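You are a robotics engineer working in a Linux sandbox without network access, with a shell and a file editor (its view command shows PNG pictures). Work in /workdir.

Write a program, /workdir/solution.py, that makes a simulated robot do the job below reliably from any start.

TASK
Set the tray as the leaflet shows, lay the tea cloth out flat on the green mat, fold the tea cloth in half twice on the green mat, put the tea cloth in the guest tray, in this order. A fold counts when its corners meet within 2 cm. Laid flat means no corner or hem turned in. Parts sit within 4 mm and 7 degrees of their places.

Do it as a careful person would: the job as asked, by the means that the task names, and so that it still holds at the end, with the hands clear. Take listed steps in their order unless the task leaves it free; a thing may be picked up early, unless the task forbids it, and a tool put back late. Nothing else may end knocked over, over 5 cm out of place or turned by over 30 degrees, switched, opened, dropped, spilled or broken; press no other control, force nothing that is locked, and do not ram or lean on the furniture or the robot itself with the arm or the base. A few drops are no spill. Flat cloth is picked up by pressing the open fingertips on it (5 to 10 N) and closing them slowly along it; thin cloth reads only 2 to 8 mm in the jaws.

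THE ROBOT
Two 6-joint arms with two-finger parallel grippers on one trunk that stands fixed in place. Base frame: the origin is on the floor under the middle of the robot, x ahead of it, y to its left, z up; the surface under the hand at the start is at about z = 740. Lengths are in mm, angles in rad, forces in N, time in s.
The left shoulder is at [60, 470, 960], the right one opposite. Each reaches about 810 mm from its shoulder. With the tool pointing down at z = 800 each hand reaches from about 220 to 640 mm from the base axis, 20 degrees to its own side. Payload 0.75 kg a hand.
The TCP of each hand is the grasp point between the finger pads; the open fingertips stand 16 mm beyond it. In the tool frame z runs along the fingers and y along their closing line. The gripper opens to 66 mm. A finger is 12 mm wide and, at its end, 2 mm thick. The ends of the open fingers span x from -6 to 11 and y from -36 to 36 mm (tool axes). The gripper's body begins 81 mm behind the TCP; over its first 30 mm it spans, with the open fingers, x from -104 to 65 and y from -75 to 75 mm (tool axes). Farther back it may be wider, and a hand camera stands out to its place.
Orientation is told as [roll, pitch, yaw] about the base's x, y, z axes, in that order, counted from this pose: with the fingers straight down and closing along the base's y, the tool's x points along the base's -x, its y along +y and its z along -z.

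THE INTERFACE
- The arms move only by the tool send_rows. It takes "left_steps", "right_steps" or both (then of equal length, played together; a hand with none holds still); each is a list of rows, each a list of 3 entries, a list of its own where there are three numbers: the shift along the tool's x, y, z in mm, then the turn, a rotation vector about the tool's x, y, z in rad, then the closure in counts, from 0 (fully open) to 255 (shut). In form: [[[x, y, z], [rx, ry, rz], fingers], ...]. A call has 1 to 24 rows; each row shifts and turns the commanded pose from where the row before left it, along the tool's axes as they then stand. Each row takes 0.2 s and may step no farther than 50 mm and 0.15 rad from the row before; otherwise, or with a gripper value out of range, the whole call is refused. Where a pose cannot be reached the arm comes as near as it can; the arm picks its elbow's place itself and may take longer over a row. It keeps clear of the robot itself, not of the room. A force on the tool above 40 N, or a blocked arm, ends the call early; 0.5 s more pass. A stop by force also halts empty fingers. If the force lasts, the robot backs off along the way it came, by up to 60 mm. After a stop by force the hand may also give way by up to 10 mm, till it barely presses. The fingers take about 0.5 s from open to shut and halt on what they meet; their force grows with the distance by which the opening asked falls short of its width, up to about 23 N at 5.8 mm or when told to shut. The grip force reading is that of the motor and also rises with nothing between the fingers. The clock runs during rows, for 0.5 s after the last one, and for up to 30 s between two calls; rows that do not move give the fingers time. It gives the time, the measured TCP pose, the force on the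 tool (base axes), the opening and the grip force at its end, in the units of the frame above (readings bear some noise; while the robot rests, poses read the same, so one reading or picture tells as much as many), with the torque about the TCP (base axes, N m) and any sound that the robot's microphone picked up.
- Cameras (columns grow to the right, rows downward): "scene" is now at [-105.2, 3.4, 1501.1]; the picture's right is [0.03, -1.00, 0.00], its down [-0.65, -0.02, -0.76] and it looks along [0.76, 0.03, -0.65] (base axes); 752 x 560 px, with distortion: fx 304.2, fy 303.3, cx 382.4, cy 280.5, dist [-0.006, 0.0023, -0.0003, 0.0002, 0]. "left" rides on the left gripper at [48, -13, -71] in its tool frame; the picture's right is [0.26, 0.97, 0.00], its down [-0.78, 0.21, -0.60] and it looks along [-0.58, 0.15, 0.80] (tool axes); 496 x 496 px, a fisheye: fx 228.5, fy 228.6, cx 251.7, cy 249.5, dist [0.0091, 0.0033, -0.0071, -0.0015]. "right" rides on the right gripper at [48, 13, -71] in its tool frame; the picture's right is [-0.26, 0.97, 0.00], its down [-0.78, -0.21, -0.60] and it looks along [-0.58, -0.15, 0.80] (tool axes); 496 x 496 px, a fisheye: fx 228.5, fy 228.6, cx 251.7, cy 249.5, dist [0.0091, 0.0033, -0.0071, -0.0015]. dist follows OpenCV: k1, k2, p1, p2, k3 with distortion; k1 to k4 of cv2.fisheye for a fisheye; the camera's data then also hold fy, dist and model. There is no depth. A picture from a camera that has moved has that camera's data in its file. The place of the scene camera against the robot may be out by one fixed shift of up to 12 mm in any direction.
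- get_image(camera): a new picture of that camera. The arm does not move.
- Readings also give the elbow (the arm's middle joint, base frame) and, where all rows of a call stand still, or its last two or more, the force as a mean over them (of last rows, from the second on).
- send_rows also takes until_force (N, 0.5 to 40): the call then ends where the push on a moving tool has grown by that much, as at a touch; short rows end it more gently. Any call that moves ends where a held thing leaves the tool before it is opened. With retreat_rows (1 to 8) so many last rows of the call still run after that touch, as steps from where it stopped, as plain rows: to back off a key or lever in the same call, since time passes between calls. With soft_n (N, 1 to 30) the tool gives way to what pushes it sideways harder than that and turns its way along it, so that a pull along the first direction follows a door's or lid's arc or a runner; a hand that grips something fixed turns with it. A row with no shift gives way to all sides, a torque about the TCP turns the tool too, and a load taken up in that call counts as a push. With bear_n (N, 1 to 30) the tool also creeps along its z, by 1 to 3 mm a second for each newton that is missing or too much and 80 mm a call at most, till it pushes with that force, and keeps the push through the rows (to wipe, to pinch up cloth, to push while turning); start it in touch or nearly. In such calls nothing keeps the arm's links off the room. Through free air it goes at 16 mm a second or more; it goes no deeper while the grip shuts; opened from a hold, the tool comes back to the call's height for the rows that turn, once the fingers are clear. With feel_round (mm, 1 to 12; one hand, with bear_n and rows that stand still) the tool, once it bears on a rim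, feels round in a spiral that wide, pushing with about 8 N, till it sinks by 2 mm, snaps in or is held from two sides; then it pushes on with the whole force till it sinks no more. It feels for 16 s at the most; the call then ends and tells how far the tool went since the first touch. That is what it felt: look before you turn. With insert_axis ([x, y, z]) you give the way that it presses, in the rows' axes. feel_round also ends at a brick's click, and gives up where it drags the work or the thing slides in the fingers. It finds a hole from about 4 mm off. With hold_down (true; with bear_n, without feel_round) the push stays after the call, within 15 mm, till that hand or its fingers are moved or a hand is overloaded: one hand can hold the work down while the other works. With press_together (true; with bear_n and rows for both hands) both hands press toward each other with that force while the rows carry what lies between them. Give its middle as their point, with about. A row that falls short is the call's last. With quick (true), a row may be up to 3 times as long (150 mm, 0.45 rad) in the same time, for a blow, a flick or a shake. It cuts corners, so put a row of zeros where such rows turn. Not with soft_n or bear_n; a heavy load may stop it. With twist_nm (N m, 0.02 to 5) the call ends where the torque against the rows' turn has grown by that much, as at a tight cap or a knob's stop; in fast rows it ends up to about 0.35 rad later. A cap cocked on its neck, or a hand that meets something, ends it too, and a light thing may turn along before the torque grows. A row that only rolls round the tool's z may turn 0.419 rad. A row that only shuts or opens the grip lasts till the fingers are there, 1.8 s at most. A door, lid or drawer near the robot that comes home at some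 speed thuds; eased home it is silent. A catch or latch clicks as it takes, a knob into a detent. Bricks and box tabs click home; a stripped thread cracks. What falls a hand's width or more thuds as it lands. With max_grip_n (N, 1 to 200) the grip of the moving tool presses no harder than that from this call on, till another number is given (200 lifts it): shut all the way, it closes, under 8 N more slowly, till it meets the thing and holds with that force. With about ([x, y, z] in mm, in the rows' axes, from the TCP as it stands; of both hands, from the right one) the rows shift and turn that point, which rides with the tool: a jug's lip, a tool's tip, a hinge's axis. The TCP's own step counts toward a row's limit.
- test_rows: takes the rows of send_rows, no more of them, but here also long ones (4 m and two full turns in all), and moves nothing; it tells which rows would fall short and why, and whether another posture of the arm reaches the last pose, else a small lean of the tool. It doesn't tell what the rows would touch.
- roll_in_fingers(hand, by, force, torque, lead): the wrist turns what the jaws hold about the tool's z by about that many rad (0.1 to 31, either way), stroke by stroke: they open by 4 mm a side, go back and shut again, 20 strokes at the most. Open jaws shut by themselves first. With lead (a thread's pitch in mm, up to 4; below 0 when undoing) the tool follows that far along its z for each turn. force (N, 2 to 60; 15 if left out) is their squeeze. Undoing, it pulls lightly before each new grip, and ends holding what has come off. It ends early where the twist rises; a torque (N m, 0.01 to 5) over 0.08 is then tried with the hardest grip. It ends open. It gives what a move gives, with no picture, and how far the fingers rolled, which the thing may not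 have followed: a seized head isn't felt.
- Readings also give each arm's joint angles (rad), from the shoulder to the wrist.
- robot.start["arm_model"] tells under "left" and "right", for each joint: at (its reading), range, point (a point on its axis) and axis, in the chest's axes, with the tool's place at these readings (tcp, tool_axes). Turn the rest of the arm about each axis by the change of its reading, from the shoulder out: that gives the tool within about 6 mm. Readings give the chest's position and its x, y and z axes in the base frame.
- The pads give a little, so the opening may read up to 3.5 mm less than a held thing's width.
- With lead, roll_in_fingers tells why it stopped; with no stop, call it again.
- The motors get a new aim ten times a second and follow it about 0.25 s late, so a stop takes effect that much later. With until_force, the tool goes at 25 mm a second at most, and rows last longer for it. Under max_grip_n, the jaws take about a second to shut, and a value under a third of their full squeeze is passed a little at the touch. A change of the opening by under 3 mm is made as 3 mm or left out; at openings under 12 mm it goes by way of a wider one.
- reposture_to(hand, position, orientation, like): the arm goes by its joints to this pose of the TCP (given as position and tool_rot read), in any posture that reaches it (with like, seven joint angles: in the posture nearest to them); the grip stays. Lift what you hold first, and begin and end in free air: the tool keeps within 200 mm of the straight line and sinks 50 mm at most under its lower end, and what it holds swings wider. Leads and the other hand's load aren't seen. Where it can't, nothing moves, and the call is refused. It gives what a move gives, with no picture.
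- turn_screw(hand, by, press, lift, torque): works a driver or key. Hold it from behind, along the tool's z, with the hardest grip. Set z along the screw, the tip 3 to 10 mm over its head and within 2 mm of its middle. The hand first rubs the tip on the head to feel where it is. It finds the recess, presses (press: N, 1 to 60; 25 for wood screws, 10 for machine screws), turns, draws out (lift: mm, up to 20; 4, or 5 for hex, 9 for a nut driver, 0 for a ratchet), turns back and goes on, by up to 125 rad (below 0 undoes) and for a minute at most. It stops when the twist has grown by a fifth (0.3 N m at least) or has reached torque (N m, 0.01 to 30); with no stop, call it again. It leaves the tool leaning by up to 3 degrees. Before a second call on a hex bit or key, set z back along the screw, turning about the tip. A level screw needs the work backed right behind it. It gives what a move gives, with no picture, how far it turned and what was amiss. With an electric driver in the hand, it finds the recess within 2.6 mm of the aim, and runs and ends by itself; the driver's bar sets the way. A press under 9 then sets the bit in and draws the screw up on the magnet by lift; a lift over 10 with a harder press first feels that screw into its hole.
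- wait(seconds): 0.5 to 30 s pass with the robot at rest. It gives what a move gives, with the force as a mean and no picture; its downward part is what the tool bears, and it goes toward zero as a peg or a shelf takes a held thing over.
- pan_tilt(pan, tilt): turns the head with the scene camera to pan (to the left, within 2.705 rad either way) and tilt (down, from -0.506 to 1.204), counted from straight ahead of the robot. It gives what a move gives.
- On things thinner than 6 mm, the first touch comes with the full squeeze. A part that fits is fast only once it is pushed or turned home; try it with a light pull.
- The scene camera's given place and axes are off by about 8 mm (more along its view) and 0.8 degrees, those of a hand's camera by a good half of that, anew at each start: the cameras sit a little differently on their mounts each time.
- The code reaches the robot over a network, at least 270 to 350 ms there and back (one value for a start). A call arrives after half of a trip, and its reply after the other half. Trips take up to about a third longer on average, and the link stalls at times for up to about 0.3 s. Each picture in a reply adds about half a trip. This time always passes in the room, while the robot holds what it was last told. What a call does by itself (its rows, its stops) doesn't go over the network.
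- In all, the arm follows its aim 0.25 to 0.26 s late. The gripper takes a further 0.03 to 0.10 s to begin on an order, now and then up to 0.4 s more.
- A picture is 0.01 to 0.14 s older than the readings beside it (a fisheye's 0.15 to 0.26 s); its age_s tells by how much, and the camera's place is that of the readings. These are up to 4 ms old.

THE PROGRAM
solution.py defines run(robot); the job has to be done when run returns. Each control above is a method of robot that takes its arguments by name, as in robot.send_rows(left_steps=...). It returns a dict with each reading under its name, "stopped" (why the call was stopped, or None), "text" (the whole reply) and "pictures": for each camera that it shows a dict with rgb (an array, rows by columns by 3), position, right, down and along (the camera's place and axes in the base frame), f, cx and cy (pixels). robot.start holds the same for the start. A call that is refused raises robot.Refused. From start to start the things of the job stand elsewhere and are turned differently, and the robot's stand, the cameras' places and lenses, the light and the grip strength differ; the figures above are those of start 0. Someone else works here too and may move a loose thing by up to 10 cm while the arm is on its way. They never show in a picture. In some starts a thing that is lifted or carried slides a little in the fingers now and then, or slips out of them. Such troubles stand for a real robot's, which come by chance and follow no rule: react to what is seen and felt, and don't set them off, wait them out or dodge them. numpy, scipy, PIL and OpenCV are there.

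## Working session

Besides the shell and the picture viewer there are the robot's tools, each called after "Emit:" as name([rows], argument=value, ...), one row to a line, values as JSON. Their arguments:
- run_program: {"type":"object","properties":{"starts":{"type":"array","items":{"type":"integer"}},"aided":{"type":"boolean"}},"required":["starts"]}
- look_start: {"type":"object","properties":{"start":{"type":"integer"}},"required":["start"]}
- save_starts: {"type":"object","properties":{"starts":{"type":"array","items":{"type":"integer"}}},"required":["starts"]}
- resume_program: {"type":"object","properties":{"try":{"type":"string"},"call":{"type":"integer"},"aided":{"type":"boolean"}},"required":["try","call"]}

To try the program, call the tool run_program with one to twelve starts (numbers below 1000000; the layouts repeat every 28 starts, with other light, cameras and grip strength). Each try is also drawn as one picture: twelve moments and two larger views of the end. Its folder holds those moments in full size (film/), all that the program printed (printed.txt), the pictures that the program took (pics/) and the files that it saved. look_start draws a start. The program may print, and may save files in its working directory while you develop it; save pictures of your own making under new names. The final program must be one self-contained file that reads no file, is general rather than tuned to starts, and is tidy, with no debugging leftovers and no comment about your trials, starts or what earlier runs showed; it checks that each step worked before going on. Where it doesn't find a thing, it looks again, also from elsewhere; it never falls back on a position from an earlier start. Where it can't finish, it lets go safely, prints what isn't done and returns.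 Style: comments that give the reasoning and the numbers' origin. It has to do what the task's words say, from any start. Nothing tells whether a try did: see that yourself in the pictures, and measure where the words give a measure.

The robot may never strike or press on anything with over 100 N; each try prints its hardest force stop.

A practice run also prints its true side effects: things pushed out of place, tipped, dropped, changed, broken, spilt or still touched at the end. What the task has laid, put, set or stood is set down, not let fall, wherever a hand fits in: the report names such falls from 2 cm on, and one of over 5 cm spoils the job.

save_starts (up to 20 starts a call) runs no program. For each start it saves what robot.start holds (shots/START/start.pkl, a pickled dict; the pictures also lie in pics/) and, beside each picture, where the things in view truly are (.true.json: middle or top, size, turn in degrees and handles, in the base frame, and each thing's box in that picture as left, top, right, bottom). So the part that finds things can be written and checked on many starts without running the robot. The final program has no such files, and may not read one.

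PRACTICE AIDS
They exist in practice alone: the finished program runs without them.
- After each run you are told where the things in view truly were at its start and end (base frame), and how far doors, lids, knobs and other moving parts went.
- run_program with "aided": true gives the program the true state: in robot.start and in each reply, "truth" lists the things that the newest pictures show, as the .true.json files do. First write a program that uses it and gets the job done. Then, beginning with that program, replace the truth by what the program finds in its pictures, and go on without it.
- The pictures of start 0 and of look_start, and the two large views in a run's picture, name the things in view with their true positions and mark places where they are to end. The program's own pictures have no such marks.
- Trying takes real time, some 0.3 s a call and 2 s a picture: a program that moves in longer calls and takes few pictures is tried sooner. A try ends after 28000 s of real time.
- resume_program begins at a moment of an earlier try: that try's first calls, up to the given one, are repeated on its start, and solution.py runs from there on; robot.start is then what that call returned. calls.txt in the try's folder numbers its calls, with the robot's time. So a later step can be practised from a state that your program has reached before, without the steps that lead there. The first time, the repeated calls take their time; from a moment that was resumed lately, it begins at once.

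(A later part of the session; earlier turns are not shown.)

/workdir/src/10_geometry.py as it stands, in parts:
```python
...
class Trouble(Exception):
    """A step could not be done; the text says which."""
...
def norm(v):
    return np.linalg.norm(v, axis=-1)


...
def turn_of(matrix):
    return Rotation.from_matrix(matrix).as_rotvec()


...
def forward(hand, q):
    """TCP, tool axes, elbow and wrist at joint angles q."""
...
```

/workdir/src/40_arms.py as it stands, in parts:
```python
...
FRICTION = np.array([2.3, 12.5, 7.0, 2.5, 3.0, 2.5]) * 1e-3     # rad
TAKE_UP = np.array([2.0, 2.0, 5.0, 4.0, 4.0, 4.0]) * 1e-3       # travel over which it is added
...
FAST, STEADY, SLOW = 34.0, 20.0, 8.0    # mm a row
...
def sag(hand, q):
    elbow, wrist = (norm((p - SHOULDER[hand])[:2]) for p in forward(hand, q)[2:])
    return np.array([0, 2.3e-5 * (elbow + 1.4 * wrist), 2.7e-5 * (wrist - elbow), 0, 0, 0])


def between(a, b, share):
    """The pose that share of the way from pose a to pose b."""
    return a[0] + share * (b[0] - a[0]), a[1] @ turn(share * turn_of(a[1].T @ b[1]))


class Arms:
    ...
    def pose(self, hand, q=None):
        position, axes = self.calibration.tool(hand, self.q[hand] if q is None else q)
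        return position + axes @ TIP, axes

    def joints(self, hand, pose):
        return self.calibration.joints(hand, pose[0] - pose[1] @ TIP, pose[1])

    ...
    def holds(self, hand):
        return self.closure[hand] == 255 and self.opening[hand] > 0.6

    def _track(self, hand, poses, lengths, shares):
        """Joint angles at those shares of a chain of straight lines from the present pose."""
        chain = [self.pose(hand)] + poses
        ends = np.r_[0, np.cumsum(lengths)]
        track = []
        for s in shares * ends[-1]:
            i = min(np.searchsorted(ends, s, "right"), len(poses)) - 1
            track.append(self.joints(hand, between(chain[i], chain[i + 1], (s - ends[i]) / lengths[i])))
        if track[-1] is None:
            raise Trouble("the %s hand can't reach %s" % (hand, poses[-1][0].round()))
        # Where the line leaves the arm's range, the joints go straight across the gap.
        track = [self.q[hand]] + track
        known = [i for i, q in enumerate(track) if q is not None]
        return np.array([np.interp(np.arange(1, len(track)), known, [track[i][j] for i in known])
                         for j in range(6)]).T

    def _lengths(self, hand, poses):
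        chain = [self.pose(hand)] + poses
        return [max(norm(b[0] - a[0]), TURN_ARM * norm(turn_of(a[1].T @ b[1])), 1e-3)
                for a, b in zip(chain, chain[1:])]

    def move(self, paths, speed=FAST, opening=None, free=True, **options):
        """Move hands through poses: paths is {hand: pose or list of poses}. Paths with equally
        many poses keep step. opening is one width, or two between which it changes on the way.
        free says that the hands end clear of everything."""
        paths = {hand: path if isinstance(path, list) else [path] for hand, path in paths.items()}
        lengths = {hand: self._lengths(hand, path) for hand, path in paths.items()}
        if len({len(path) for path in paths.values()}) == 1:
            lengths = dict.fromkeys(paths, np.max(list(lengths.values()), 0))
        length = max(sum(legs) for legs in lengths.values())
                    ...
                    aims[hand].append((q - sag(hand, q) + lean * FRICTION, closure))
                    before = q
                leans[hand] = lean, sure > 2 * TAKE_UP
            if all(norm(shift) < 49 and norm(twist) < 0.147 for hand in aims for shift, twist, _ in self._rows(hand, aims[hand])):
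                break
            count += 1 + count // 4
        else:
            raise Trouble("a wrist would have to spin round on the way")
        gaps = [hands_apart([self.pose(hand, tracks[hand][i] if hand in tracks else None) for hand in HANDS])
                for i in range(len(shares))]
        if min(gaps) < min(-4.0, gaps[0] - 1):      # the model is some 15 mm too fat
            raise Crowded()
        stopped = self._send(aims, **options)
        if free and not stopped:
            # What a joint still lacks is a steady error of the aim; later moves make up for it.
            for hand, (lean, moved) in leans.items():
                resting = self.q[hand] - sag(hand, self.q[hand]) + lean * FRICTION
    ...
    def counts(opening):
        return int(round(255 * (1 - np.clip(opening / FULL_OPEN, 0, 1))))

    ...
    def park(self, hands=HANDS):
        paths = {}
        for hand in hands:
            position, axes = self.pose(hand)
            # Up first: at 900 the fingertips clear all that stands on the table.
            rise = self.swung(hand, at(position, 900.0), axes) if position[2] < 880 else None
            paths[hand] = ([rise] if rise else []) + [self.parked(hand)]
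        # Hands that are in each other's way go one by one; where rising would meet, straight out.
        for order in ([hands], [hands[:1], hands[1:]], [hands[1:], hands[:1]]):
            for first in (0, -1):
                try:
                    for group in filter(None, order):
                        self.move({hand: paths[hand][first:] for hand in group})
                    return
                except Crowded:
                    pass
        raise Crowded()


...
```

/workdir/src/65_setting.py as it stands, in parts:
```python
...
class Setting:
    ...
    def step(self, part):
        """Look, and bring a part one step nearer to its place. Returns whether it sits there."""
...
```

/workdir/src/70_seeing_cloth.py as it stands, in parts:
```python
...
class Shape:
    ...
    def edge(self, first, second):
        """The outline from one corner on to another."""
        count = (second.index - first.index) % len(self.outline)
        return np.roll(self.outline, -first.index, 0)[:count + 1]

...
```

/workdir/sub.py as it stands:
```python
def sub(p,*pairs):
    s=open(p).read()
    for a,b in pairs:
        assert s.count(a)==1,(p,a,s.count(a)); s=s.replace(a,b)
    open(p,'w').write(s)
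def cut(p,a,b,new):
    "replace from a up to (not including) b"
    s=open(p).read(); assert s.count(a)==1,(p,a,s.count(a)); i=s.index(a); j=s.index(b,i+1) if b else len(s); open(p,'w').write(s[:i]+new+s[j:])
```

```bash
cd /workdir && cp -r src /tmp/src_089 && python3 - <<'E'
from sub import *
# ---- arms: rows are cut finer where needed; a wrist that has to spin does so only high up and empty
cut('src/40_arms.py',"    def _track(self","    def _lengths(",'''    def _track(self, hand, poses, lengths, shares):
        """Joint angles now and at those shares of a chain of straight lines from the present pose."""
        chain = [self.pose(hand)] + poses
        ends = np.r_[0, np.cumsum(lengths)]
        track = [self.q[hand]]
        for s in shares * ends[-1]:
            i = min(np.searchsorted(ends, s, "right"), len(poses)) - 1
            track.append(self.joints(hand, between(chain[i], chain[i + 1], (s - ends[i]) / lengths[i])))
        if track[-1] is None:
            raise Trouble("the %s hand can't reach %s" % (hand, poses[-1][0].round()))
        # Where the line leaves the arm's range, the joints go straight across the gap.
        known = [i for i, q in enumerate(track) if q is not None]
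        return resampled(np.array([track[i] for i in known]), np.arange(len(track)), known)

    def _parts(self, hand, track, spin):
        """Into how many rows each step of a track has to be cut. A wrist that has to spin round
        swings the hand off its line, so it may do so only when empty and high up."""
        poses = [forward(hand, q)[:2] for q in track]
        jumps = abs(np.diff(track, axis=0)).max(1)
        if not spin and any(jump > 1.2 and (self.holds(hand) or pose[0][2] < 880) for jump, pose in zip(jumps, poses)):
            raise Trouble("a wrist would have to spin round on the way")
        return np.ceil([max(norm(b[0] - a[0]) / 41, norm(turn_of(a[1].T @ b[1])) / 0.125, jump / (0.1 if jump > 1.2 else 0.4), 1)
                        for a, b, jump in zip(poses, poses[1:], jumps)])

''')
cut('src/40_arms.py',"    def move(self, paths","        gaps = [hands_apart",'''    def move(self, paths, speed=FAST, opening=None, free=True, spin=False, **options):
        """Move hands through poses: paths is {hand: pose or list of poses}. Paths with equally
        many poses keep step. opening is one width, or two between which it changes on the way.
        free says that the hands end clear of everything."""
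        paths = {hand: path if isinstance(path, list) else [path] for hand, path in paths.items()}
        lengths = {hand: self._lengths(hand, path) for hand, path in paths.items()}
        if len({len(path) for path in paths.values()}) == 1:
            lengths = dict.fromkeys(paths, np.max(list(lengths.values()), 0))
        length = max(sum(legs) for legs in lengths.values())
        # Ease in and out, so that nothing swings and the joints end on their friction's edge.
        pace = np.ones(int(np.ceil(length / speed)))
        if length > 8:
            pace = np.r_[0.5, pace[1:], 0.55, 0.25]
        shares = np.cumsum(pace) / pace.sum()
        tracks = {hand: self._track(hand, path, lengths[hand], shares) for hand, path in paths.items()}
        rows = np.r_[0, np.cumsum(np.max([self._parts(hand, track, spin) for hand, track in tracks.items()], 0))]
        shares = np.interp(np.arange(rows[-1]) + 1, rows, np.r_[0, shares])
        tracks = {hand: resampled(track, np.arange(rows[-1]) + 1, rows) for hand, track in tracks.items()}
        aims, leans = {}, {}
        for hand, track in tracks.items():
            closures = [self.closure[hand] if opening is None else
                        self.counts(np.interp(share, (0, 1), np.broadcast_to(opening, 2))) for share in shares]
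            before = self.q[hand]
            lean = np.clip((self.aim[hand] + sag(hand, before) - before) / FRICTION, -1, 1)
            aims[hand], sure = [], np.zeros(6)
            for q, closure in zip(track, closures):
                lean = np.clip(lean + (q - before) / TAKE_UP, -1, 1)
                sure = np.where((q - before) * lean >= 0, sure + abs(q - before), 0)
                aims[hand].append((q - sag(hand, q) + lean * FRICTION, closure))
                before = q
            leans[hand] = lean, sure > 2 * TAKE_UP
''')
sub('src/40_arms.py',('''def between(a, b, share):''','''def resampled(rows, at_these, given_at):
    return np.stack([np.interp(at_these, given_at, column) for column in rows.T], 1)


def between(a, b, share):'''),
("self.move({hand: paths[hand][first:] for hand in group})","self.move({hand: paths[hand][first:] for hand in group}, spin=True)"))
E
grep -n "_rows\|_track" src/*.py | grep -v "def " ; sed -n 1,194p src/30_calibration.py | grep -n "def box_of" -A14; cat src/65_setting.py
```

```text
src/40_arms.py:71:                reply = self.robot.send_rows(**{hand + "_steps": self._rows(hand, chunks[hand]) for hand in aims}, **options)
src/40_arms.py:148:        tracks = {hand: self._track(hand, path, lengths[hand], shares) for hand, path in paths.items()}
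170:def box_of(outline):
171-    """Place (x, y, yaw within 45 degrees) and size of the smallest rectangle round an outline."""
172-    centre, size, angle = cv2.minAreaRect(np.asarray(outline, np.float32))
173-    yaw = wrap(np.radians(angle), np.pi / 2)
174-    swapped = abs(wrap(np.radians(angle) - yaw, np.pi)) > 1
175-    return np.r_[centre, yaw], np.array(size[::-1] if swapped else size)
176-
177-
178-def find_mat_and_tray(scene):
179-    """Rough places of mat and tray in a scene picture; None for what is not there."""
180-    plan = Plan(scene, (500, 0), (700, 1500), TABLE, 3.0)
181-    mat = tray = None
182-    for outline in plan.blobs(opened(is_mat(plan.image), 5), 0.5 * MAT_SIZE.prod())[:1]:
183-        mat, size = box_of(outline)
184-        mat[:2] = world(mat, (MAT_SIZE - size) / 2)     # measured from the near right corner


# -------------------------------------------------------- setting the tray
# The parts stand on the left and the tray on the right, and neither hand reaches both. So the
# left hand sets each part on the mat, and the right hand takes it from there.

# In the tray's axes, as the hand cameras show them. Each leaves its part 1.3 mm of play.
RECESS = {BOWL: np.array([100.0, 48.5]), MUG: np.array([100.0, -48.5])}
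RECESS_DEPTH = 6.0          # down to the tray's floor
# What a part goes into, and how deep.
RESTS_IN = {INFUSER: (MUG, 40.0), LID: (INFUSER, 6.0)}
TWISTS = (0.0, 0.3, -0.3, 0.6, -0.6, 0.9, -0.9, 1.25, -1.25, 1.6, -1.6)
NUDGES = np.concatenate([np.zeros((1, 2)), 1.7 * heading(np.arange(6) * np.pi / 3),
                         3.2 * heading(np.arange(10) * np.pi / 5)])


class Setting:

    def __init__(self, arms, room):
        self.arms, self.room = arms, room
        self.mat, self.tray = arms.calibration.value["mat"], arms.calibration.value["tray"]
        self.spots = {}         # where each part was last seen
        self.done = []          # the parts that sit in their places
        self.in_vain = []       # spots that looked like a part from afar only
        self.way_back = []      # the poses by which a held part has come

    # ---- finding them

    def note(self, part, spot):
        self.spots[part] = spot
        self.room.put(part.name, at(spot, 0.0), (PART_WIDTH + 2,) * 2, spot[2] + part.height, PART_WIDTH / 2)

    def forget(self, part):
        self.spots.pop(part, None)
        self.room.things.pop(part.name, None)

    def look_round(self, view, centre, size):
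        """Note the loose parts that a picture shows in that area. Returns them."""
        spots = Plan(view, centre, size, TABLE, 4.0).grid.reshape(-1, 2)
        spots = spots[self.room.beside("leaflet", spots) > 20]
        for spot in self.in_vain + [self.spots[part] for part in self.done]:
            spots = spots[norm(spots - spot[:2]) > 25]
        spots = at(spots, np.where(self.room.beside("tray", spots) < 0, TRAY_FLOOR, TABLE))
        found = {part: part.find(view, spots) for part in PARTS if part not in self.done}
        found = {part: spot for part, spot in found.items() if spot is not None}
        for part, spot in found.items():
            self.note(part, spot)
        return found

    def follow_tray(self, view):
        """The parts that sit in the tray have moved with it."""
        before = self.tray.copy()
        self.arms.calibration.follow_tray(view)
        self.room.put("tray", self.tray, TRAY_SIZE, TRAY_TOP)
        for part in self.done:
            self.note(part, at(world(self.tray, local(before, self.spots[part])), self.spots[part][2]))

    def survey(self, wanted):
        self.arms.park()
        scene = self.arms.look("scene")
        self.follow_tray(scene)
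        self.room.find_leaflet(scene, self.mat)
        self.room.find_basket(scene, self.tray)
        if wanted in self.look_round(scene, (530, 0), (620, 1300)):
            return
        # Something may hide it from the head, so the hands look from above.
        for hand, x, y in (("left", 450, 250), ("left", 480, 450), ("left", 420, 50), ("right", 420, -120), ("right", 480, -380)):
            pose = self.arms.reaching(hand, np.array([x, y, 920.0]), 0.0, 0.3)
            if pose and self.room.clearance(pose, FULL_OPEN) > 20:
                self.arms.move({hand: pose}, opening=FULL_OPEN)
                self.arms.grip([hand], [FULL_OPEN])
                found = self.look_round(self.arms.look(hand), (x + 80, y), (500, 400))
                self.arms.park([hand])
                if wanted in found:
                    return
        self.forget(wanted)
        raise Trouble("the %s was not found standing upright" % wanted.name)

    # ---- planning

    def holding(self, hand, part, spot, tilt, margin, skip=()):
        """A pose in which the hand holds a part at that spot, or None. The tilt is about the
        closing line, so the pads stay parallel to the part's wall."""
        for twist in TWISTS:
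            axes = tool_axes(bearing(spot - SHOULDER[hand]) + twist, tilt)
            pose = spot + (part.tips + 8) * UP + 8 * axes[:, 2], axes
            if self.arms.reaches(hand, pose) and self.arms.joints(hand, (pose[0] + 45 * UP, axes)) is not None \
                    and self.room.clearance(pose, part.span, [part.name, *skip]) > margin:
                return pose
        return None

    def plan(self, hand, part, goal, skip=()):
        """The poses at which to take a part and to set it at goal, equally tilted; or None."""
        for margin in (12, 6, 2):
            for tilt in np.arange(0, 0.9, 0.04):
                there = self.holding(hand, part, goal, tilt, margin, skip)
                here = there and self.holding(hand, part, self.spots[part], tilt, margin, ["tray"])
                if here:
                    return here, there
        return None

    def relay_spot(self, part):
        """A free spot on the mat that both hands reach, as far to the left as the right one does upright."""
        spots = at(np.mgrid[340:500:20, -200:40:20].reshape(2, -1).T, TABLE)
        for spot in sorted(spots, key=lambda spot: norm(spot[:2] - [400, -30])):
            if (abs(local(self.mat, spot)) < MAT_SIZE / 2 - 30).all() and self.room.distance(spot, [part.name]) > 75:
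                return spot
        raise Trouble("there is no room on the mat for the %s" % part.name)

    def route(self, hand, part, start, end):
        """Poses between two that keep a held part as low as the things on the way allow:
        if it slips, it lands on its foot."""
        foot = (self.spots[part] + at(PART_WIDTH / 2 * heading(ALL_ROUND), 0.0) - start[0]) @ start[1]
        points = np.concatenate([hand_points(part.width), foot])
        line = (end[0] - start[0])[:2]
        routes = []
        for share, aside in [(0.5, 0)] + [(s, a) for s in (0.15, 0.4, 0.7) for a in (-150, -100, -50, 50, 100, 150)]:
            corners = np.array([start[0][:2], start[0][:2] + share * line + aside * left_of(unit(line)), end[0][:2]])
            run = np.r_[0, np.cumsum(norm(np.diff(corners, axis=0)))]
            steps = np.linspace(0, run[-1], 2 + int(run[-1] / 22))
            poses = [(at([np.interp(step, run, c) for c in corners.T], start[0][2] + 10),
                      about_z(step / (run[-1] + 1e-9) * wrap(yaw_of(end[1]) - yaw_of(start[1]))) @ start[1]) for step in steps]
            lifts = np.array([self.room.lift(point + points @ axes.T, [part.name]) for point, axes in poses])
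            lifts = np.max([lifts, np.r_[lifts[1:], 0], np.r_[0, lifts[:-1]]], 0)
            path = [self.arms.swung(hand, point + lift * UP, axes, most=0.25) for (point, axes), lift in zip(poses, lifts)]
            if all(path):
                routes.append((run[-1] + lifts.sum() / 2 + 2 * lifts.max(), path))
        if not routes:
            raise Trouble("there is no way for the %s" % part.name)
        return min(routes, key=lambda route: route[0])[1]

    # ---- moving them

    def hover(self, hand, pose, top):
        """Look down from just above a pose, at something whose top is so high."""
        arms, (point, axes) = self.arms, pose
        poses = [arms.swung(hand, at(point, z), axes) for z in (max(top + 30, 880.0), top + 30)]
        if norm((arms.pose(hand)[0] - point)[:2]) < 20:
            poses = poses[1:]
        elif arms.pose(hand)[0][2] < 870:
            poses.insert(0, arms.swung(hand, at(arms.pose(hand)[0], 880.0), arms.pose(hand)[1]))
        if not poses[-1]:
            raise Trouble("the %s hand can't reach %s" % (hand, point.round()))
        arms.move({hand: [pose for pose in poses if pose]}, opening=FULL_OPEN)
        arms.grip([hand], [FULL_OPEN])
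        return arms.look(hand)

    def take(self, hand, part, goal, skip=()):
        """Grip a part so that it can be set at goal. Returns the pose for that."""
        arms = self.arms
        for _ in range(3):
            poses = self.plan(hand, part, goal, skip)
            if poses is None:
                raise Trouble("the %s is out of reach" % part.name)
            believed = self.spots[part]
            view = self.hover(hand, poses[0], believed[2] + part.height)
            found = part.measure(view, believed)
            if found:
                break
            # It may have been moved meanwhile.
            if part not in self.look_round(view, believed, (300, 300)):
                raise Trouble("the %s is not where it was" % part.name)
        else:
            self.in_vain.append(believed)
            raise Trouble("the %s's rim is not to be seen" % part.name)
        spot = found[0]
        self.note(part, spot)
        point, axes = arms.swung(hand, poses[0][0] + spot - believed, poses[0][1], most=0.1) or poses[0]
        # First a little way only: a fingertip that meets the rim then presses lightly.
        over = spot[2] + part.height
        arms.move({hand: (at(point, over + 5), axes)}, 14, opening=part.span)
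        arms.centre({hand: point})
        arms.move({hand: (at(point, max(over - 6, point[2])), axes)}, SLOW)
        if arms.pose(hand)[0][2] > over - 1.5:
            raise Trouble("a finger has met the %s's rim" % part.name)
        if over - 7 > point[2]:
            arms.move({hand: (point, axes)}, SLOW)
        self.way_back = [(point, axes)]
        arms.grip([hand], [part.width + 2, 0])
        self.check_grip(hand, part)
        return poses[1]

    def check_grip(self, hand, part):
        if not -7 < self.arms.opening[hand] - part.width < 3:
            raise Trouble("the %s is not in the %s hand" % (part.name, hand))

    def in_hand(self, hand, part, held):
        """A part's spot in the tool's axes as the hand camera shows it; None if it doesn't."""
        self.arms.grip([hand], [0])
        point, axes = self.arms.pose(hand)
        found = part.measure(self.arms.look(hand), point + axes @ held, rise=6.0)
        return found and (found[0] - point) @ axes

    def carry(self, hand, part, end):
        """Bring a part just gripped over the pose `end`. Returns its spot in the tool's axes."""
        point, axes = start = self.arms.pose(hand)
        held = (self.spots[part] - point) @ axes * [1, 0, 1]    # the jaws have centred it
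        before = self.in_hand(hand, part, held)
        path = self.route(hand, part, start, end)
        self.way_back += path
        self.arms.move({hand: path[0]}, SLOW)
        self.check_grip(hand, part)
        self.arms.move({hand: path[1:]}, STEADY)
        self.check_grip(hand, part)
        # It may have slid in the fingers. So close, the rim is measured with a bias; the change has none.
        after = self.in_hand(hand, part, held)
        if before is not None and after is not None and norm(after - before) > 1.5:
            held += (after - before) * [1, 0, 1]
        return held

    def release(self, hand, part, spot):
        """Open, and rise till the hand camera has the part in view."""
        self.arms.grip([hand], [part.span])
        self.way_back = []
        self.note(part, spot)
        point, axes = self.arms.pose(hand)
        self.arms.shift([hand], lambda axes: [(spot[2] + part.height + rise - point[2]) * UP for rise in (5, 30)], 12)

    def relay(self, hand, part):
        spot = self.relay_spot(part)
        _, axes = end = self.take(hand, part, spot)
        held = self.carry(hand, part, end)
        self.arms.move({hand: (spot - axes @ held - 1.5 * UP, axes)}, 5, free=False)
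        self.release(hand, part, spot)

    def seat_of(self, part):
        """The spot at which a part belongs, how deep it sinks in there, and the things under it."""
        if part in RECESS:
            return at(world(self.tray, RECESS[part]), TRAY_FLOOR), RECESS_DEPTH, ["tray"]
        below, depth = RESTS_IN[part]
        return self.spots[below] + (below.height - depth) * UP, depth, ["tray", MUG.name, INFUSER.name]

    def sits(self, part, view):
        """Whether a picture shows a part in its place. Left on a recess's edge, it is 3 mm too
        high at least, and leans by 9 degrees."""
        self.follow_tray(view)
        goal = self.seat_of(part)[0]
        found = part.measure(view, goal, rise=6.0, lean=0.2)
        if found and norm((found[0] - goal)[:2]) < 3.5 and found[0][2] - goal[2] < 2 and found[1] < 0.08:
            self.note(part, at(found[0], goal[2]))
            return True
        return False

    def seat(self, part, pose):
        """Set a part in its place, where the hand will have that pose. Returns whether it sits."""
        arms, hand = self.arms, "right"
        goal, depth, below = self.seat_of(part)
        self.follow_tray(self.hover(hand, pose, max(goal[2] + depth, TRAY_TOP + 30)))
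        goal = self.seat_of(part)[0]
        _, axes = end = self.take(hand, part, goal, below)
        held = self.carry(hand, part, end)

        def lower(xy, height, **options):
            """Take the part's underside to that height over its seat. Returns how far it stays above that."""
            arms.move({hand: (at(xy, goal[2] + height) - axes @ held, axes)}, 4, **options)
            point, turned = arms.pose(hand)
            return (point + turned @ held)[2] - goal[2] - height

        # Sliding it in under load would shift the tray, so it is lifted between the tries.
        for nudge in NUDGES[:TRIES]:
            xy = goal[:2] + nudge
            if nudge.any():
                lower(xy, depth + 8)
            lower(xy, depth + 2.5)
            arms.centre({hand: xy}, held, 0.4)
            if lower(xy, depth - 6, free=False) < 3:
                break
            self.check_grip(hand, part)
        else:
            raise Trouble("the %s would not go into its place" % part.name)
        if depth > 8:
            lower(xy, 0.0, free=False)
        self.release(hand, part, goal)
        arms.grip([hand], [FULL_OPEN])
        return self.sits(part, arms.look(hand))

    def recover(self, trouble):
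        """Take a part that is still held back the way it came, and free the hands."""
        print("trying again:", trouble)
        arms = self.arms
        for hand in HANDS:
            if self.way_back and arms.closure[hand] == 255 and arms.opening[hand] > 8:
                here = np.argmin([norm((point - arms.pose(hand)[0])[:2]) for point, _ in self.way_back[::-1]])
                with suppress(Trouble):
                    arms.move({hand: self.way_back[::-1][here:]}, 12, free=False)
            with suppress(Trouble):
                arms.grip([hand], [FULL_OPEN])
                if arms.pose(hand)[0][2] < 860:
                    arms.shift([hand], lambda axes: [60 * UP], 12)
        self.way_back = []

    def step(self, part):
        """Look, and bring a part one step nearer to its place. Returns whether it sits there."""
        self.survey(part)
        goal, _, below = self.seat_of(part)
        poses = self.plan("right", part, goal, below)
        if poses and part in RECESS and self.room.beside("tray", self.spots[part]) < 0:
            self.relay("right", part)       # it may lean there, and would keep that in the fingers
        elif poses:
            return self.seat(part, poses[1])
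        else:
            # If others stand in its way, the nearest of them goes to the mat first.
            loose = sorted((p for p in self.spots if p not in self.done), key=lambda p: norm(self.spots[p] - self.spots[part]))
            self.relay("left", next((p for p in loose if self.plan("left", p, self.relay_spot(p))), part))
        return False

    def set_tray(self):
        for part in PARTS:
            for _ in range(9):
                try:
                    if self.step(part):
                        self.done.append(part)
                        break
                except Trouble as trouble:
                    self.recover(trouble)
            else:
                raise Trouble("the %s is not in its place" % part.name)


TRIES = 17
```

```bash
cd /workdir && wc -l src/*.py && cat src/80_cloth.py
```

```text
   155 src/10_geometry.py
   162 src/20_pictures.py
   194 src/30_calibration.py
   325 src/40_arms.py
    98 src/50_room.py
   126 src/60_seeing_parts.py
   320 src/65_setting.py
   137 src/70_seeing_cloth.py
   264 src/80_cloth.py
   251 src/82_spreading.py
   202 src/84_folding.py
    78 src/86_cloth.py
  2312 total


# ------------------------------------------------------ handling the cloth

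PINCH_FORCE = 7.0       # N on the open fingertips; the task says 5 to 10
CORNER_GRIP = 42.0      # openings to pinch from: narrow at a corner, to gather little,
WIDE_GRIP = 58.0        # and wide where it is crumpled, so that all layers buckle
CORNER_TILT = 0.3       # keeps the grippers' bodies apart at the two ends of a hem
# How a hanging strip comes down taut while its foot stays put, from a catenary that
# friction just holds: the hand's way ahead and its height, as shares of the length.
LAYING = np.array([[0, 1.05], [0.17, 0.93], [0.35, 0.82], [0.52, 0.69], [0.68, 0.54], [0.8, 0.41],
                   [0.88, 0.29], [0.94, 0.18], [0.98, 0.08], [1, 0]])


def rising(start, end):
    """Stations from one to another, up first and across later."""
    shares = np.arange(1, 7)[:, None] / 6
    return start + shares ** np.array([1.5, 1.5, 0.8, 1.5, 1.5])[:len(start)] * (end - start)


def laying(start, end, length):
    """Stations that lay down what hangs by that length. What the way has beyond the length
    is used up early: brushing over the mat turns the hem backward, so that it can't tuck in."""
    way = norm((end - start)[:2])
    brushed = np.minimum(np.linspace(0, 2.2, len(LAYING)), 1) * max(way - length, 0)
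    ahead = LAYING[:, 0] * length + brushed
    stations = start + (ahead / ahead[-1])[:, None] * (end - start)
    stations[:, 2] = end[2] + LAYING[:, 1] * length
    return stations


def upper(axes):
    """The way from a leaning hand's middle to its upper finger; nil if both are level."""
    return axes[:, 1] * np.clip(axes[2, 1] / 0.4, -1, 1)


class Pair:
    """Both hands as they hold one line of the cloth. A station is that line's middle (x, y, z),
    its bearing from the right hand to the left, and its length."""

    def __init__(self, arms, room, poses, upright=False):
        self.arms, self.room = arms, room
        left, right = (poses[hand][0] for hand in HANDS)
        self.start = np.r_[(left + right) / 2, bearing(left - right), norm((left - right)[:2])]
        self.axes = {hand: tool_axes(yaw_of(axes), CORNER_TILT) if upright else axes
                     for hand, (_, axes) in poses.items()}

    def station(self, xy, z, turned=0.0):
        return np.r_[xy, z, self.start[3] + turned, self.start[4]]

    def paths(self, stations, leans=0.0):
        """The hands' poses at the stations, leaning back by so much; None if they can't reach or would meet."""
        paths = {hand: [] for hand in HANDS}
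        for (x, y, z, angle, span), lean in zip(stations, np.broadcast_to(leans, len(stations))):
            swing = turn(-lean * at(heading(angle), 0.0)) @ about_z(angle - self.start[3])
            poses = [self.arms.swung(hand, at([x, y] + SIDE[hand] * span / 2 * heading(angle), z),
                                     swing @ self.axes[hand]) for hand in HANDS]
            if not all(poses) or hands_apart(poses) < 0 or min(self.room.clearance(pose, 0.0) for pose in poses) < 3:
                return None
            for hand, pose in zip(HANDS, poses):
                paths[hand].append(pose)
        return paths

    def go(self, stations, speed, leans=0.0, **options):
        paths = self.paths(stations, leans)
        if paths is None:
            raise Trouble("the hands can't reach where the cloth has to go")
        self.arms.move(paths, speed, **options)


class ClothHands:
    """Looking at the cloth, pinching it, stroking it and letting it go."""

    def __init__(self, arms, room):
        self.arms, self.room = arms, room
        self.mat, self.tray = arms.calibration.value["mat"], arms.calibration.value["tray"]

    def survey(self):
        """The cloth's outline from the scene camera, with the hands out of the way."""
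        self.arms.park()
        scene = self.arms.look("scene")
        self.room.find_leaflet(scene, self.mat)
        self.room.find_basket(scene, self.tray)
        shape = Shape.seen(scene, self.mat[:2], (560, 1300))
        if shape is None:
            raise Trouble("the tea cloth is not to be seen")
        return shape

    def free_width(self):
        """The stretch of y over which the mat is free of the basket."""
        ys = self.mat[1] + np.arange(-200.0, 201.0, 2.0)
        xs = self.mat[0] + np.arange(-170.0, 171.0, 20.0)
        free = self.room.beside("basket", np.stack(np.meshgrid(xs, ys), -1)).min(1) > 0
        return ys[0], ys[np.argmin(np.r_[free, False]) - 1]

    def margin(self, points):
        """How far points lie inside the mat and off the basket."""
        return min((MAT_SIZE / 2 - abs(local(self.mat, points))).min(), self.room.beside("basket", points).min())

    def fits(self, hand, pose, opening):
        return pose is not None and self.arms.reaches(hand, pose) and self.room.clearance(pose, opening) > 2

    def come_over(self, poses, opening):
        """To low poses; from afar by way of a height that clears all on the table."""
        paths = {}
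        for hand, (point, axes) in poses.items():
            above = None
            if norm((self.arms.pose(hand)[0] - point)[:2]) > 100:
                above = self.arms.swung(hand, at(point + [0, 50 * SIDE[hand], 0], max(point[2], 880.0)), axes)
            paths[hand] = [above or (point, axes), (point, axes)]
        self.arms.move(paths, opening=opening)

    def close_up(self, poses, height, size):
        """Hover over the poses and outline the cloth there with each hand's own camera."""
        self.come_over({hand: self.arms.swung(hand, point + height * UP, axes) or (point + 45 * UP, axes)
                        for hand, (point, axes) in poses.items()}, FULL_OPEN)
        self.arms.grip(poses, [FULL_OPEN])
        return {hand: Shape.seen(self.arms.look(hand), point, size, point[2], size / 400, 1000)
                for hand, (point, _) in poses.items()}

    def touching(self, hand, xy, yaw, opening, liked=0.0):
        """Both fingertips on the cloth round xy, closing across yaw, and tilted as near to `liked` as
        reach and room allow. The tilt is about the closing line, so that both fingers press alike."""
        floor = TRAY_FLOOR if self.room.beside("tray", xy) < 0 else TABLE
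        for tilt in sorted(np.arange(-0.32, 0.86, 0.04), key=lambda tilt: abs(tilt - liked)):
            axes = tool_axes(yaw, tilt)
            # Tilted, a fingertip stands on its corner, 5 mm from its middle.
            point = at(xy, floor) - axes @ np.array([5.0, 0, 0.9]) * np.clip(tilt / 0.15, -1, 1)
            if self.arms.reaches(hand, (point, axes)) and self.arms.joints(hand, (point + 45 * UP, axes)) is not None \
                    and self.room.clearance((point, axes), opening, ["tray"] * (floor > TABLE)) > 4:
                return point, axes
        return None

    def corner_pose(self, hand, shape, corner, yaw, opening=CORNER_GRIP):
        """The pinch nearest to a corner that has both fingertips well on the cloth, or None.
        A pinch far from the tip would crumple it, so a narrow corner is first tried astride."""
        across = left_of(heading(yaw)) * (opening / 2 + 1)
        line = corner.tip + np.arange(-10, 11, 2)[:, None] * left_of(corner.inward)
        for inset in np.arange(22.0, 37.0 if opening == CORNER_GRIP else 80.0, 2.0):
            spots = line + inset * corner.inward
            margins = np.minimum(shape.depth(spots + across), shape.depth(spots - across))
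            if margins.max() > 5.5:
                return self.touching(hand, spots[margins.argmax()], yaw, opening, CORNER_TILT)
        spots = line + 24 * corner.inward
        if opening == CORNER_GRIP and abs(heading(yaw) @ corner.inward) > 0.65:
            return self.touching(hand, spots[shape.depth(spots).argmax()], yaw, opening, CORNER_TILT)
        return None

    def corner_poses(self, hand, shape, corner):
        """The best few pinches. Closing across the corner leaves the least crease; other ways
        serve where reach or room forbid that."""
        poses = []
        for twist in (0.0, 0.4, -0.4, 0.8, -0.8, np.pi / 2):
            for flip in (0.0, np.pi):
                pose = len(poses) < 5 and self.corner_pose(hand, shape, corner, bearing(corner.inward) + twist + flip)
                poses += [pose] if pose else []
        return poses

    def bear_down(self, poses, force):
        """From just above, press the fingertips on the cloth. Returns each aim's height over its pose."""
        self.arms.move({hand: (point - 2 * UP, axes) for hand, (point, axes) in poses.items()}, SLOW, free=False)
        return {hand: raised - 2 for hand, raised in self.arms.press(poses, force).items()}

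    def pinch(self, poses, opening, lift=20.0, within=np.inf):
        """Press the open fingertips on the cloth, close slowly and lift a little. Returns the hands
        that got nothing. within is how far off the hands may come down along their closing lines."""
        arms, aimed = self.arms, poses
        self.come_over({hand: (point + 30 * UP, axes) for hand, (point, axes) in poses.items()}, opening)
        for last in (False, False, True):
            self.bear_down(aimed, PINCH_FORCE)
            off = {hand: (arms.pose(hand)[0] - point) @ axes[:, 1] for hand, (point, axes) in poses.items()}
            aimed = {hand: (point - off[hand] * axes[:, 1], axes) for hand, (point, axes) in aimed.items() if abs(off[hand]) > within}
            if last or not aimed:
                break
            arms.move({hand: (arms.pose(hand)[0] + 4 * UP, axes) for hand, (_, axes) in aimed.items()}, SLOW)
            arms.move({hand: (point + 30 * UP, axes) for hand, (point, axes) in aimed.items()}, 14)
        # Under 12 mm the jaws go by way of a wider opening, so the last step is one jump.
        arms.glide(poses, np.linspace(opening, 14, 9)[1:])
        arms.grip(poses, [0, 0])
        arms.move({hand: (point + lift * UP, axes) for hand, (point, axes) in poses.items()}, SLOW)
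        return [hand for hand in poses if not arms.holds(hand)]

    def pinch_corners(self, corners, poses):
        """Pinch {hand: corner} at about these poses, each placed anew by a close look.
        Returns how far from the tips the hands hold."""
        insets = {}
        for opening in (CORNER_GRIP, WIDE_GRIP):
            for hand, near in self.close_up(poses, 70.0, 180.0).items():
                # A corner that stands up shows elsewhere from here than from the scene camera.
                on_cloth = near is not None and near.depth(poses[hand][0][:2]) > 0
                found = near and (near.nearest(corners[hand].tip, 25 if on_cloth else 45) or corners[hand])
                pose = found and self.corner_pose(hand, near, found, yaw_of(poses[hand][1]), opening)
                if not pose and not on_cloth:
                    raise Trouble("a corner of the tea cloth is not where it was")
                pose = pose or poses[hand]
                poses, insets[hand] = {**poses, hand: pose}, norm(pose[0][:2] - found.tip)
            poses = {hand: poses[hand] for hand in self.pinch(poses, opening)}
            if not poses:
                return insets
        raise Trouble("a corner of the tea cloth could not be pinched")

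    def unpinch(self, hands, opening):
        """The pinch backwards: pressing while the fingers open irons its crease out."""
        poses = {}
        for hand in hands:
            point, axes = self.arms.pose(hand)
            poses[hand] = self.touching(hand, point[:2], yaw_of(axes), opening, CORNER_TILT)
        pressing = {hand: pose for hand, pose in poses.items() if pose}
        if pressing and hands_apart([pressing.get(hand) or self.arms.pose(hand) for hand in HANDS]) > 2:
            self.bear_down(pressing, PINCH_FORCE - 1)
        self.arms.glide(hands, np.r_[np.linspace(14, opening, 6), opening, opening])
        self.back_off(hands)

    def let_go(self, hands):
        self.arms.grip(hands, [32.0])
        self.back_off(hands)

    def slip_off(self, hands):
        """Leaning hands let go: the lower finger stays while the jaws open, then slides out from under."""
        poses = {hand: self.arms.pose(hand) for hand in hands}
        poses = {hand: (point + 7 * upper(axes), axes) for hand, (point, axes) in poses.items()}
        self.arms.move(poses, 4, opening=14.0)
        self.arms.grip(hands, [14.0])
        # They right themselves as they back away, or the wrists would meet the trunk.
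        paths = {hand: [self.arms.swung(hand, point + rise * UP - back * unit(at(axes[:, 2], 0.0)),
                                        turn(righted * unit(np.cross(UP, axes[:, 2]))) @ axes)
                        for back, rise, righted in ((20, 16, 0.12), (33, 48, 0.25), (36, 95, 0.3))]
                 for hand, (point, axes) in poses.items()}
        for legs, opening in ((slice(0, 1), 14.0), (slice(1, 3), (14.0, 60.0))):
            self.arms.move({hand: [pose for pose in path[legs] if pose] for hand, path in paths.items() if any(path[legs])},
                           SLOW, opening)

    def back_off(self, hands):
        try:
            self.arms.shift(hands, lambda axes: (12 * UP, 20 * UP - 50 * axes[:, 2]), 14)
        except Crowded:
            self.arms.shift(hands, lambda axes: (25 * UP,), 14)

    def stroking(self, hand, points):
        """The ways to hold a hand with shut fingers on its way through these points, the plainest first."""
        outward = bearing(np.mean(points, 0) - SHOULDER[hand][:2])
        farthest = max(points, key=lambda xy: norm(xy - SHOULDER[hand][:2]))
        for twist, tilt in ((0.0, 0.0), (0.0, 0.5), (0.6, 0.3), (-0.6, 0.3), (1.2, 0.2), (-1.2, 0.2)):
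            pose = self.touching(hand, farthest, outward + twist, 0.0, tilt)
            tilt = pose and np.arcsin(pose[1][:2, 2] @ heading(outward + twist))
            path = pose and [self.touching(hand, xy, outward + twist, 0.0, tilt) for xy in points]
            if path and all(path):
                yield path

    def stroke(self, lines):
        """Press shut fingertips on the cloth and slide them through lines[hand]: the cloth clings
        to them more than to the mat. Returns whether there was room for that."""
        choices = product(*(self.stroking(hand, points) for hand, points in lines.items()))
        paths = next((dict(zip(lines, paths)) for paths in choices
                      if len(paths) == 1 or min(map(hands_apart, zip(*paths))) > 8), None)
        if paths is None:
            return False
        starts = {hand: path[0] for hand, path in paths.items()}
        self.come_over({hand: (point + 35 * UP, axes) for hand, (point, axes) in starts.items()}, 0.0)
        heights = self.bear_down(starts, PINCH_FORCE)
        self.arms.move({hand: [(point + (heights[hand] - 1) * UP, axes) for point, axes in path]
                        for hand, path in paths.items()}, SLOW, free=False)
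        self.back_off(paths)
        return True
```

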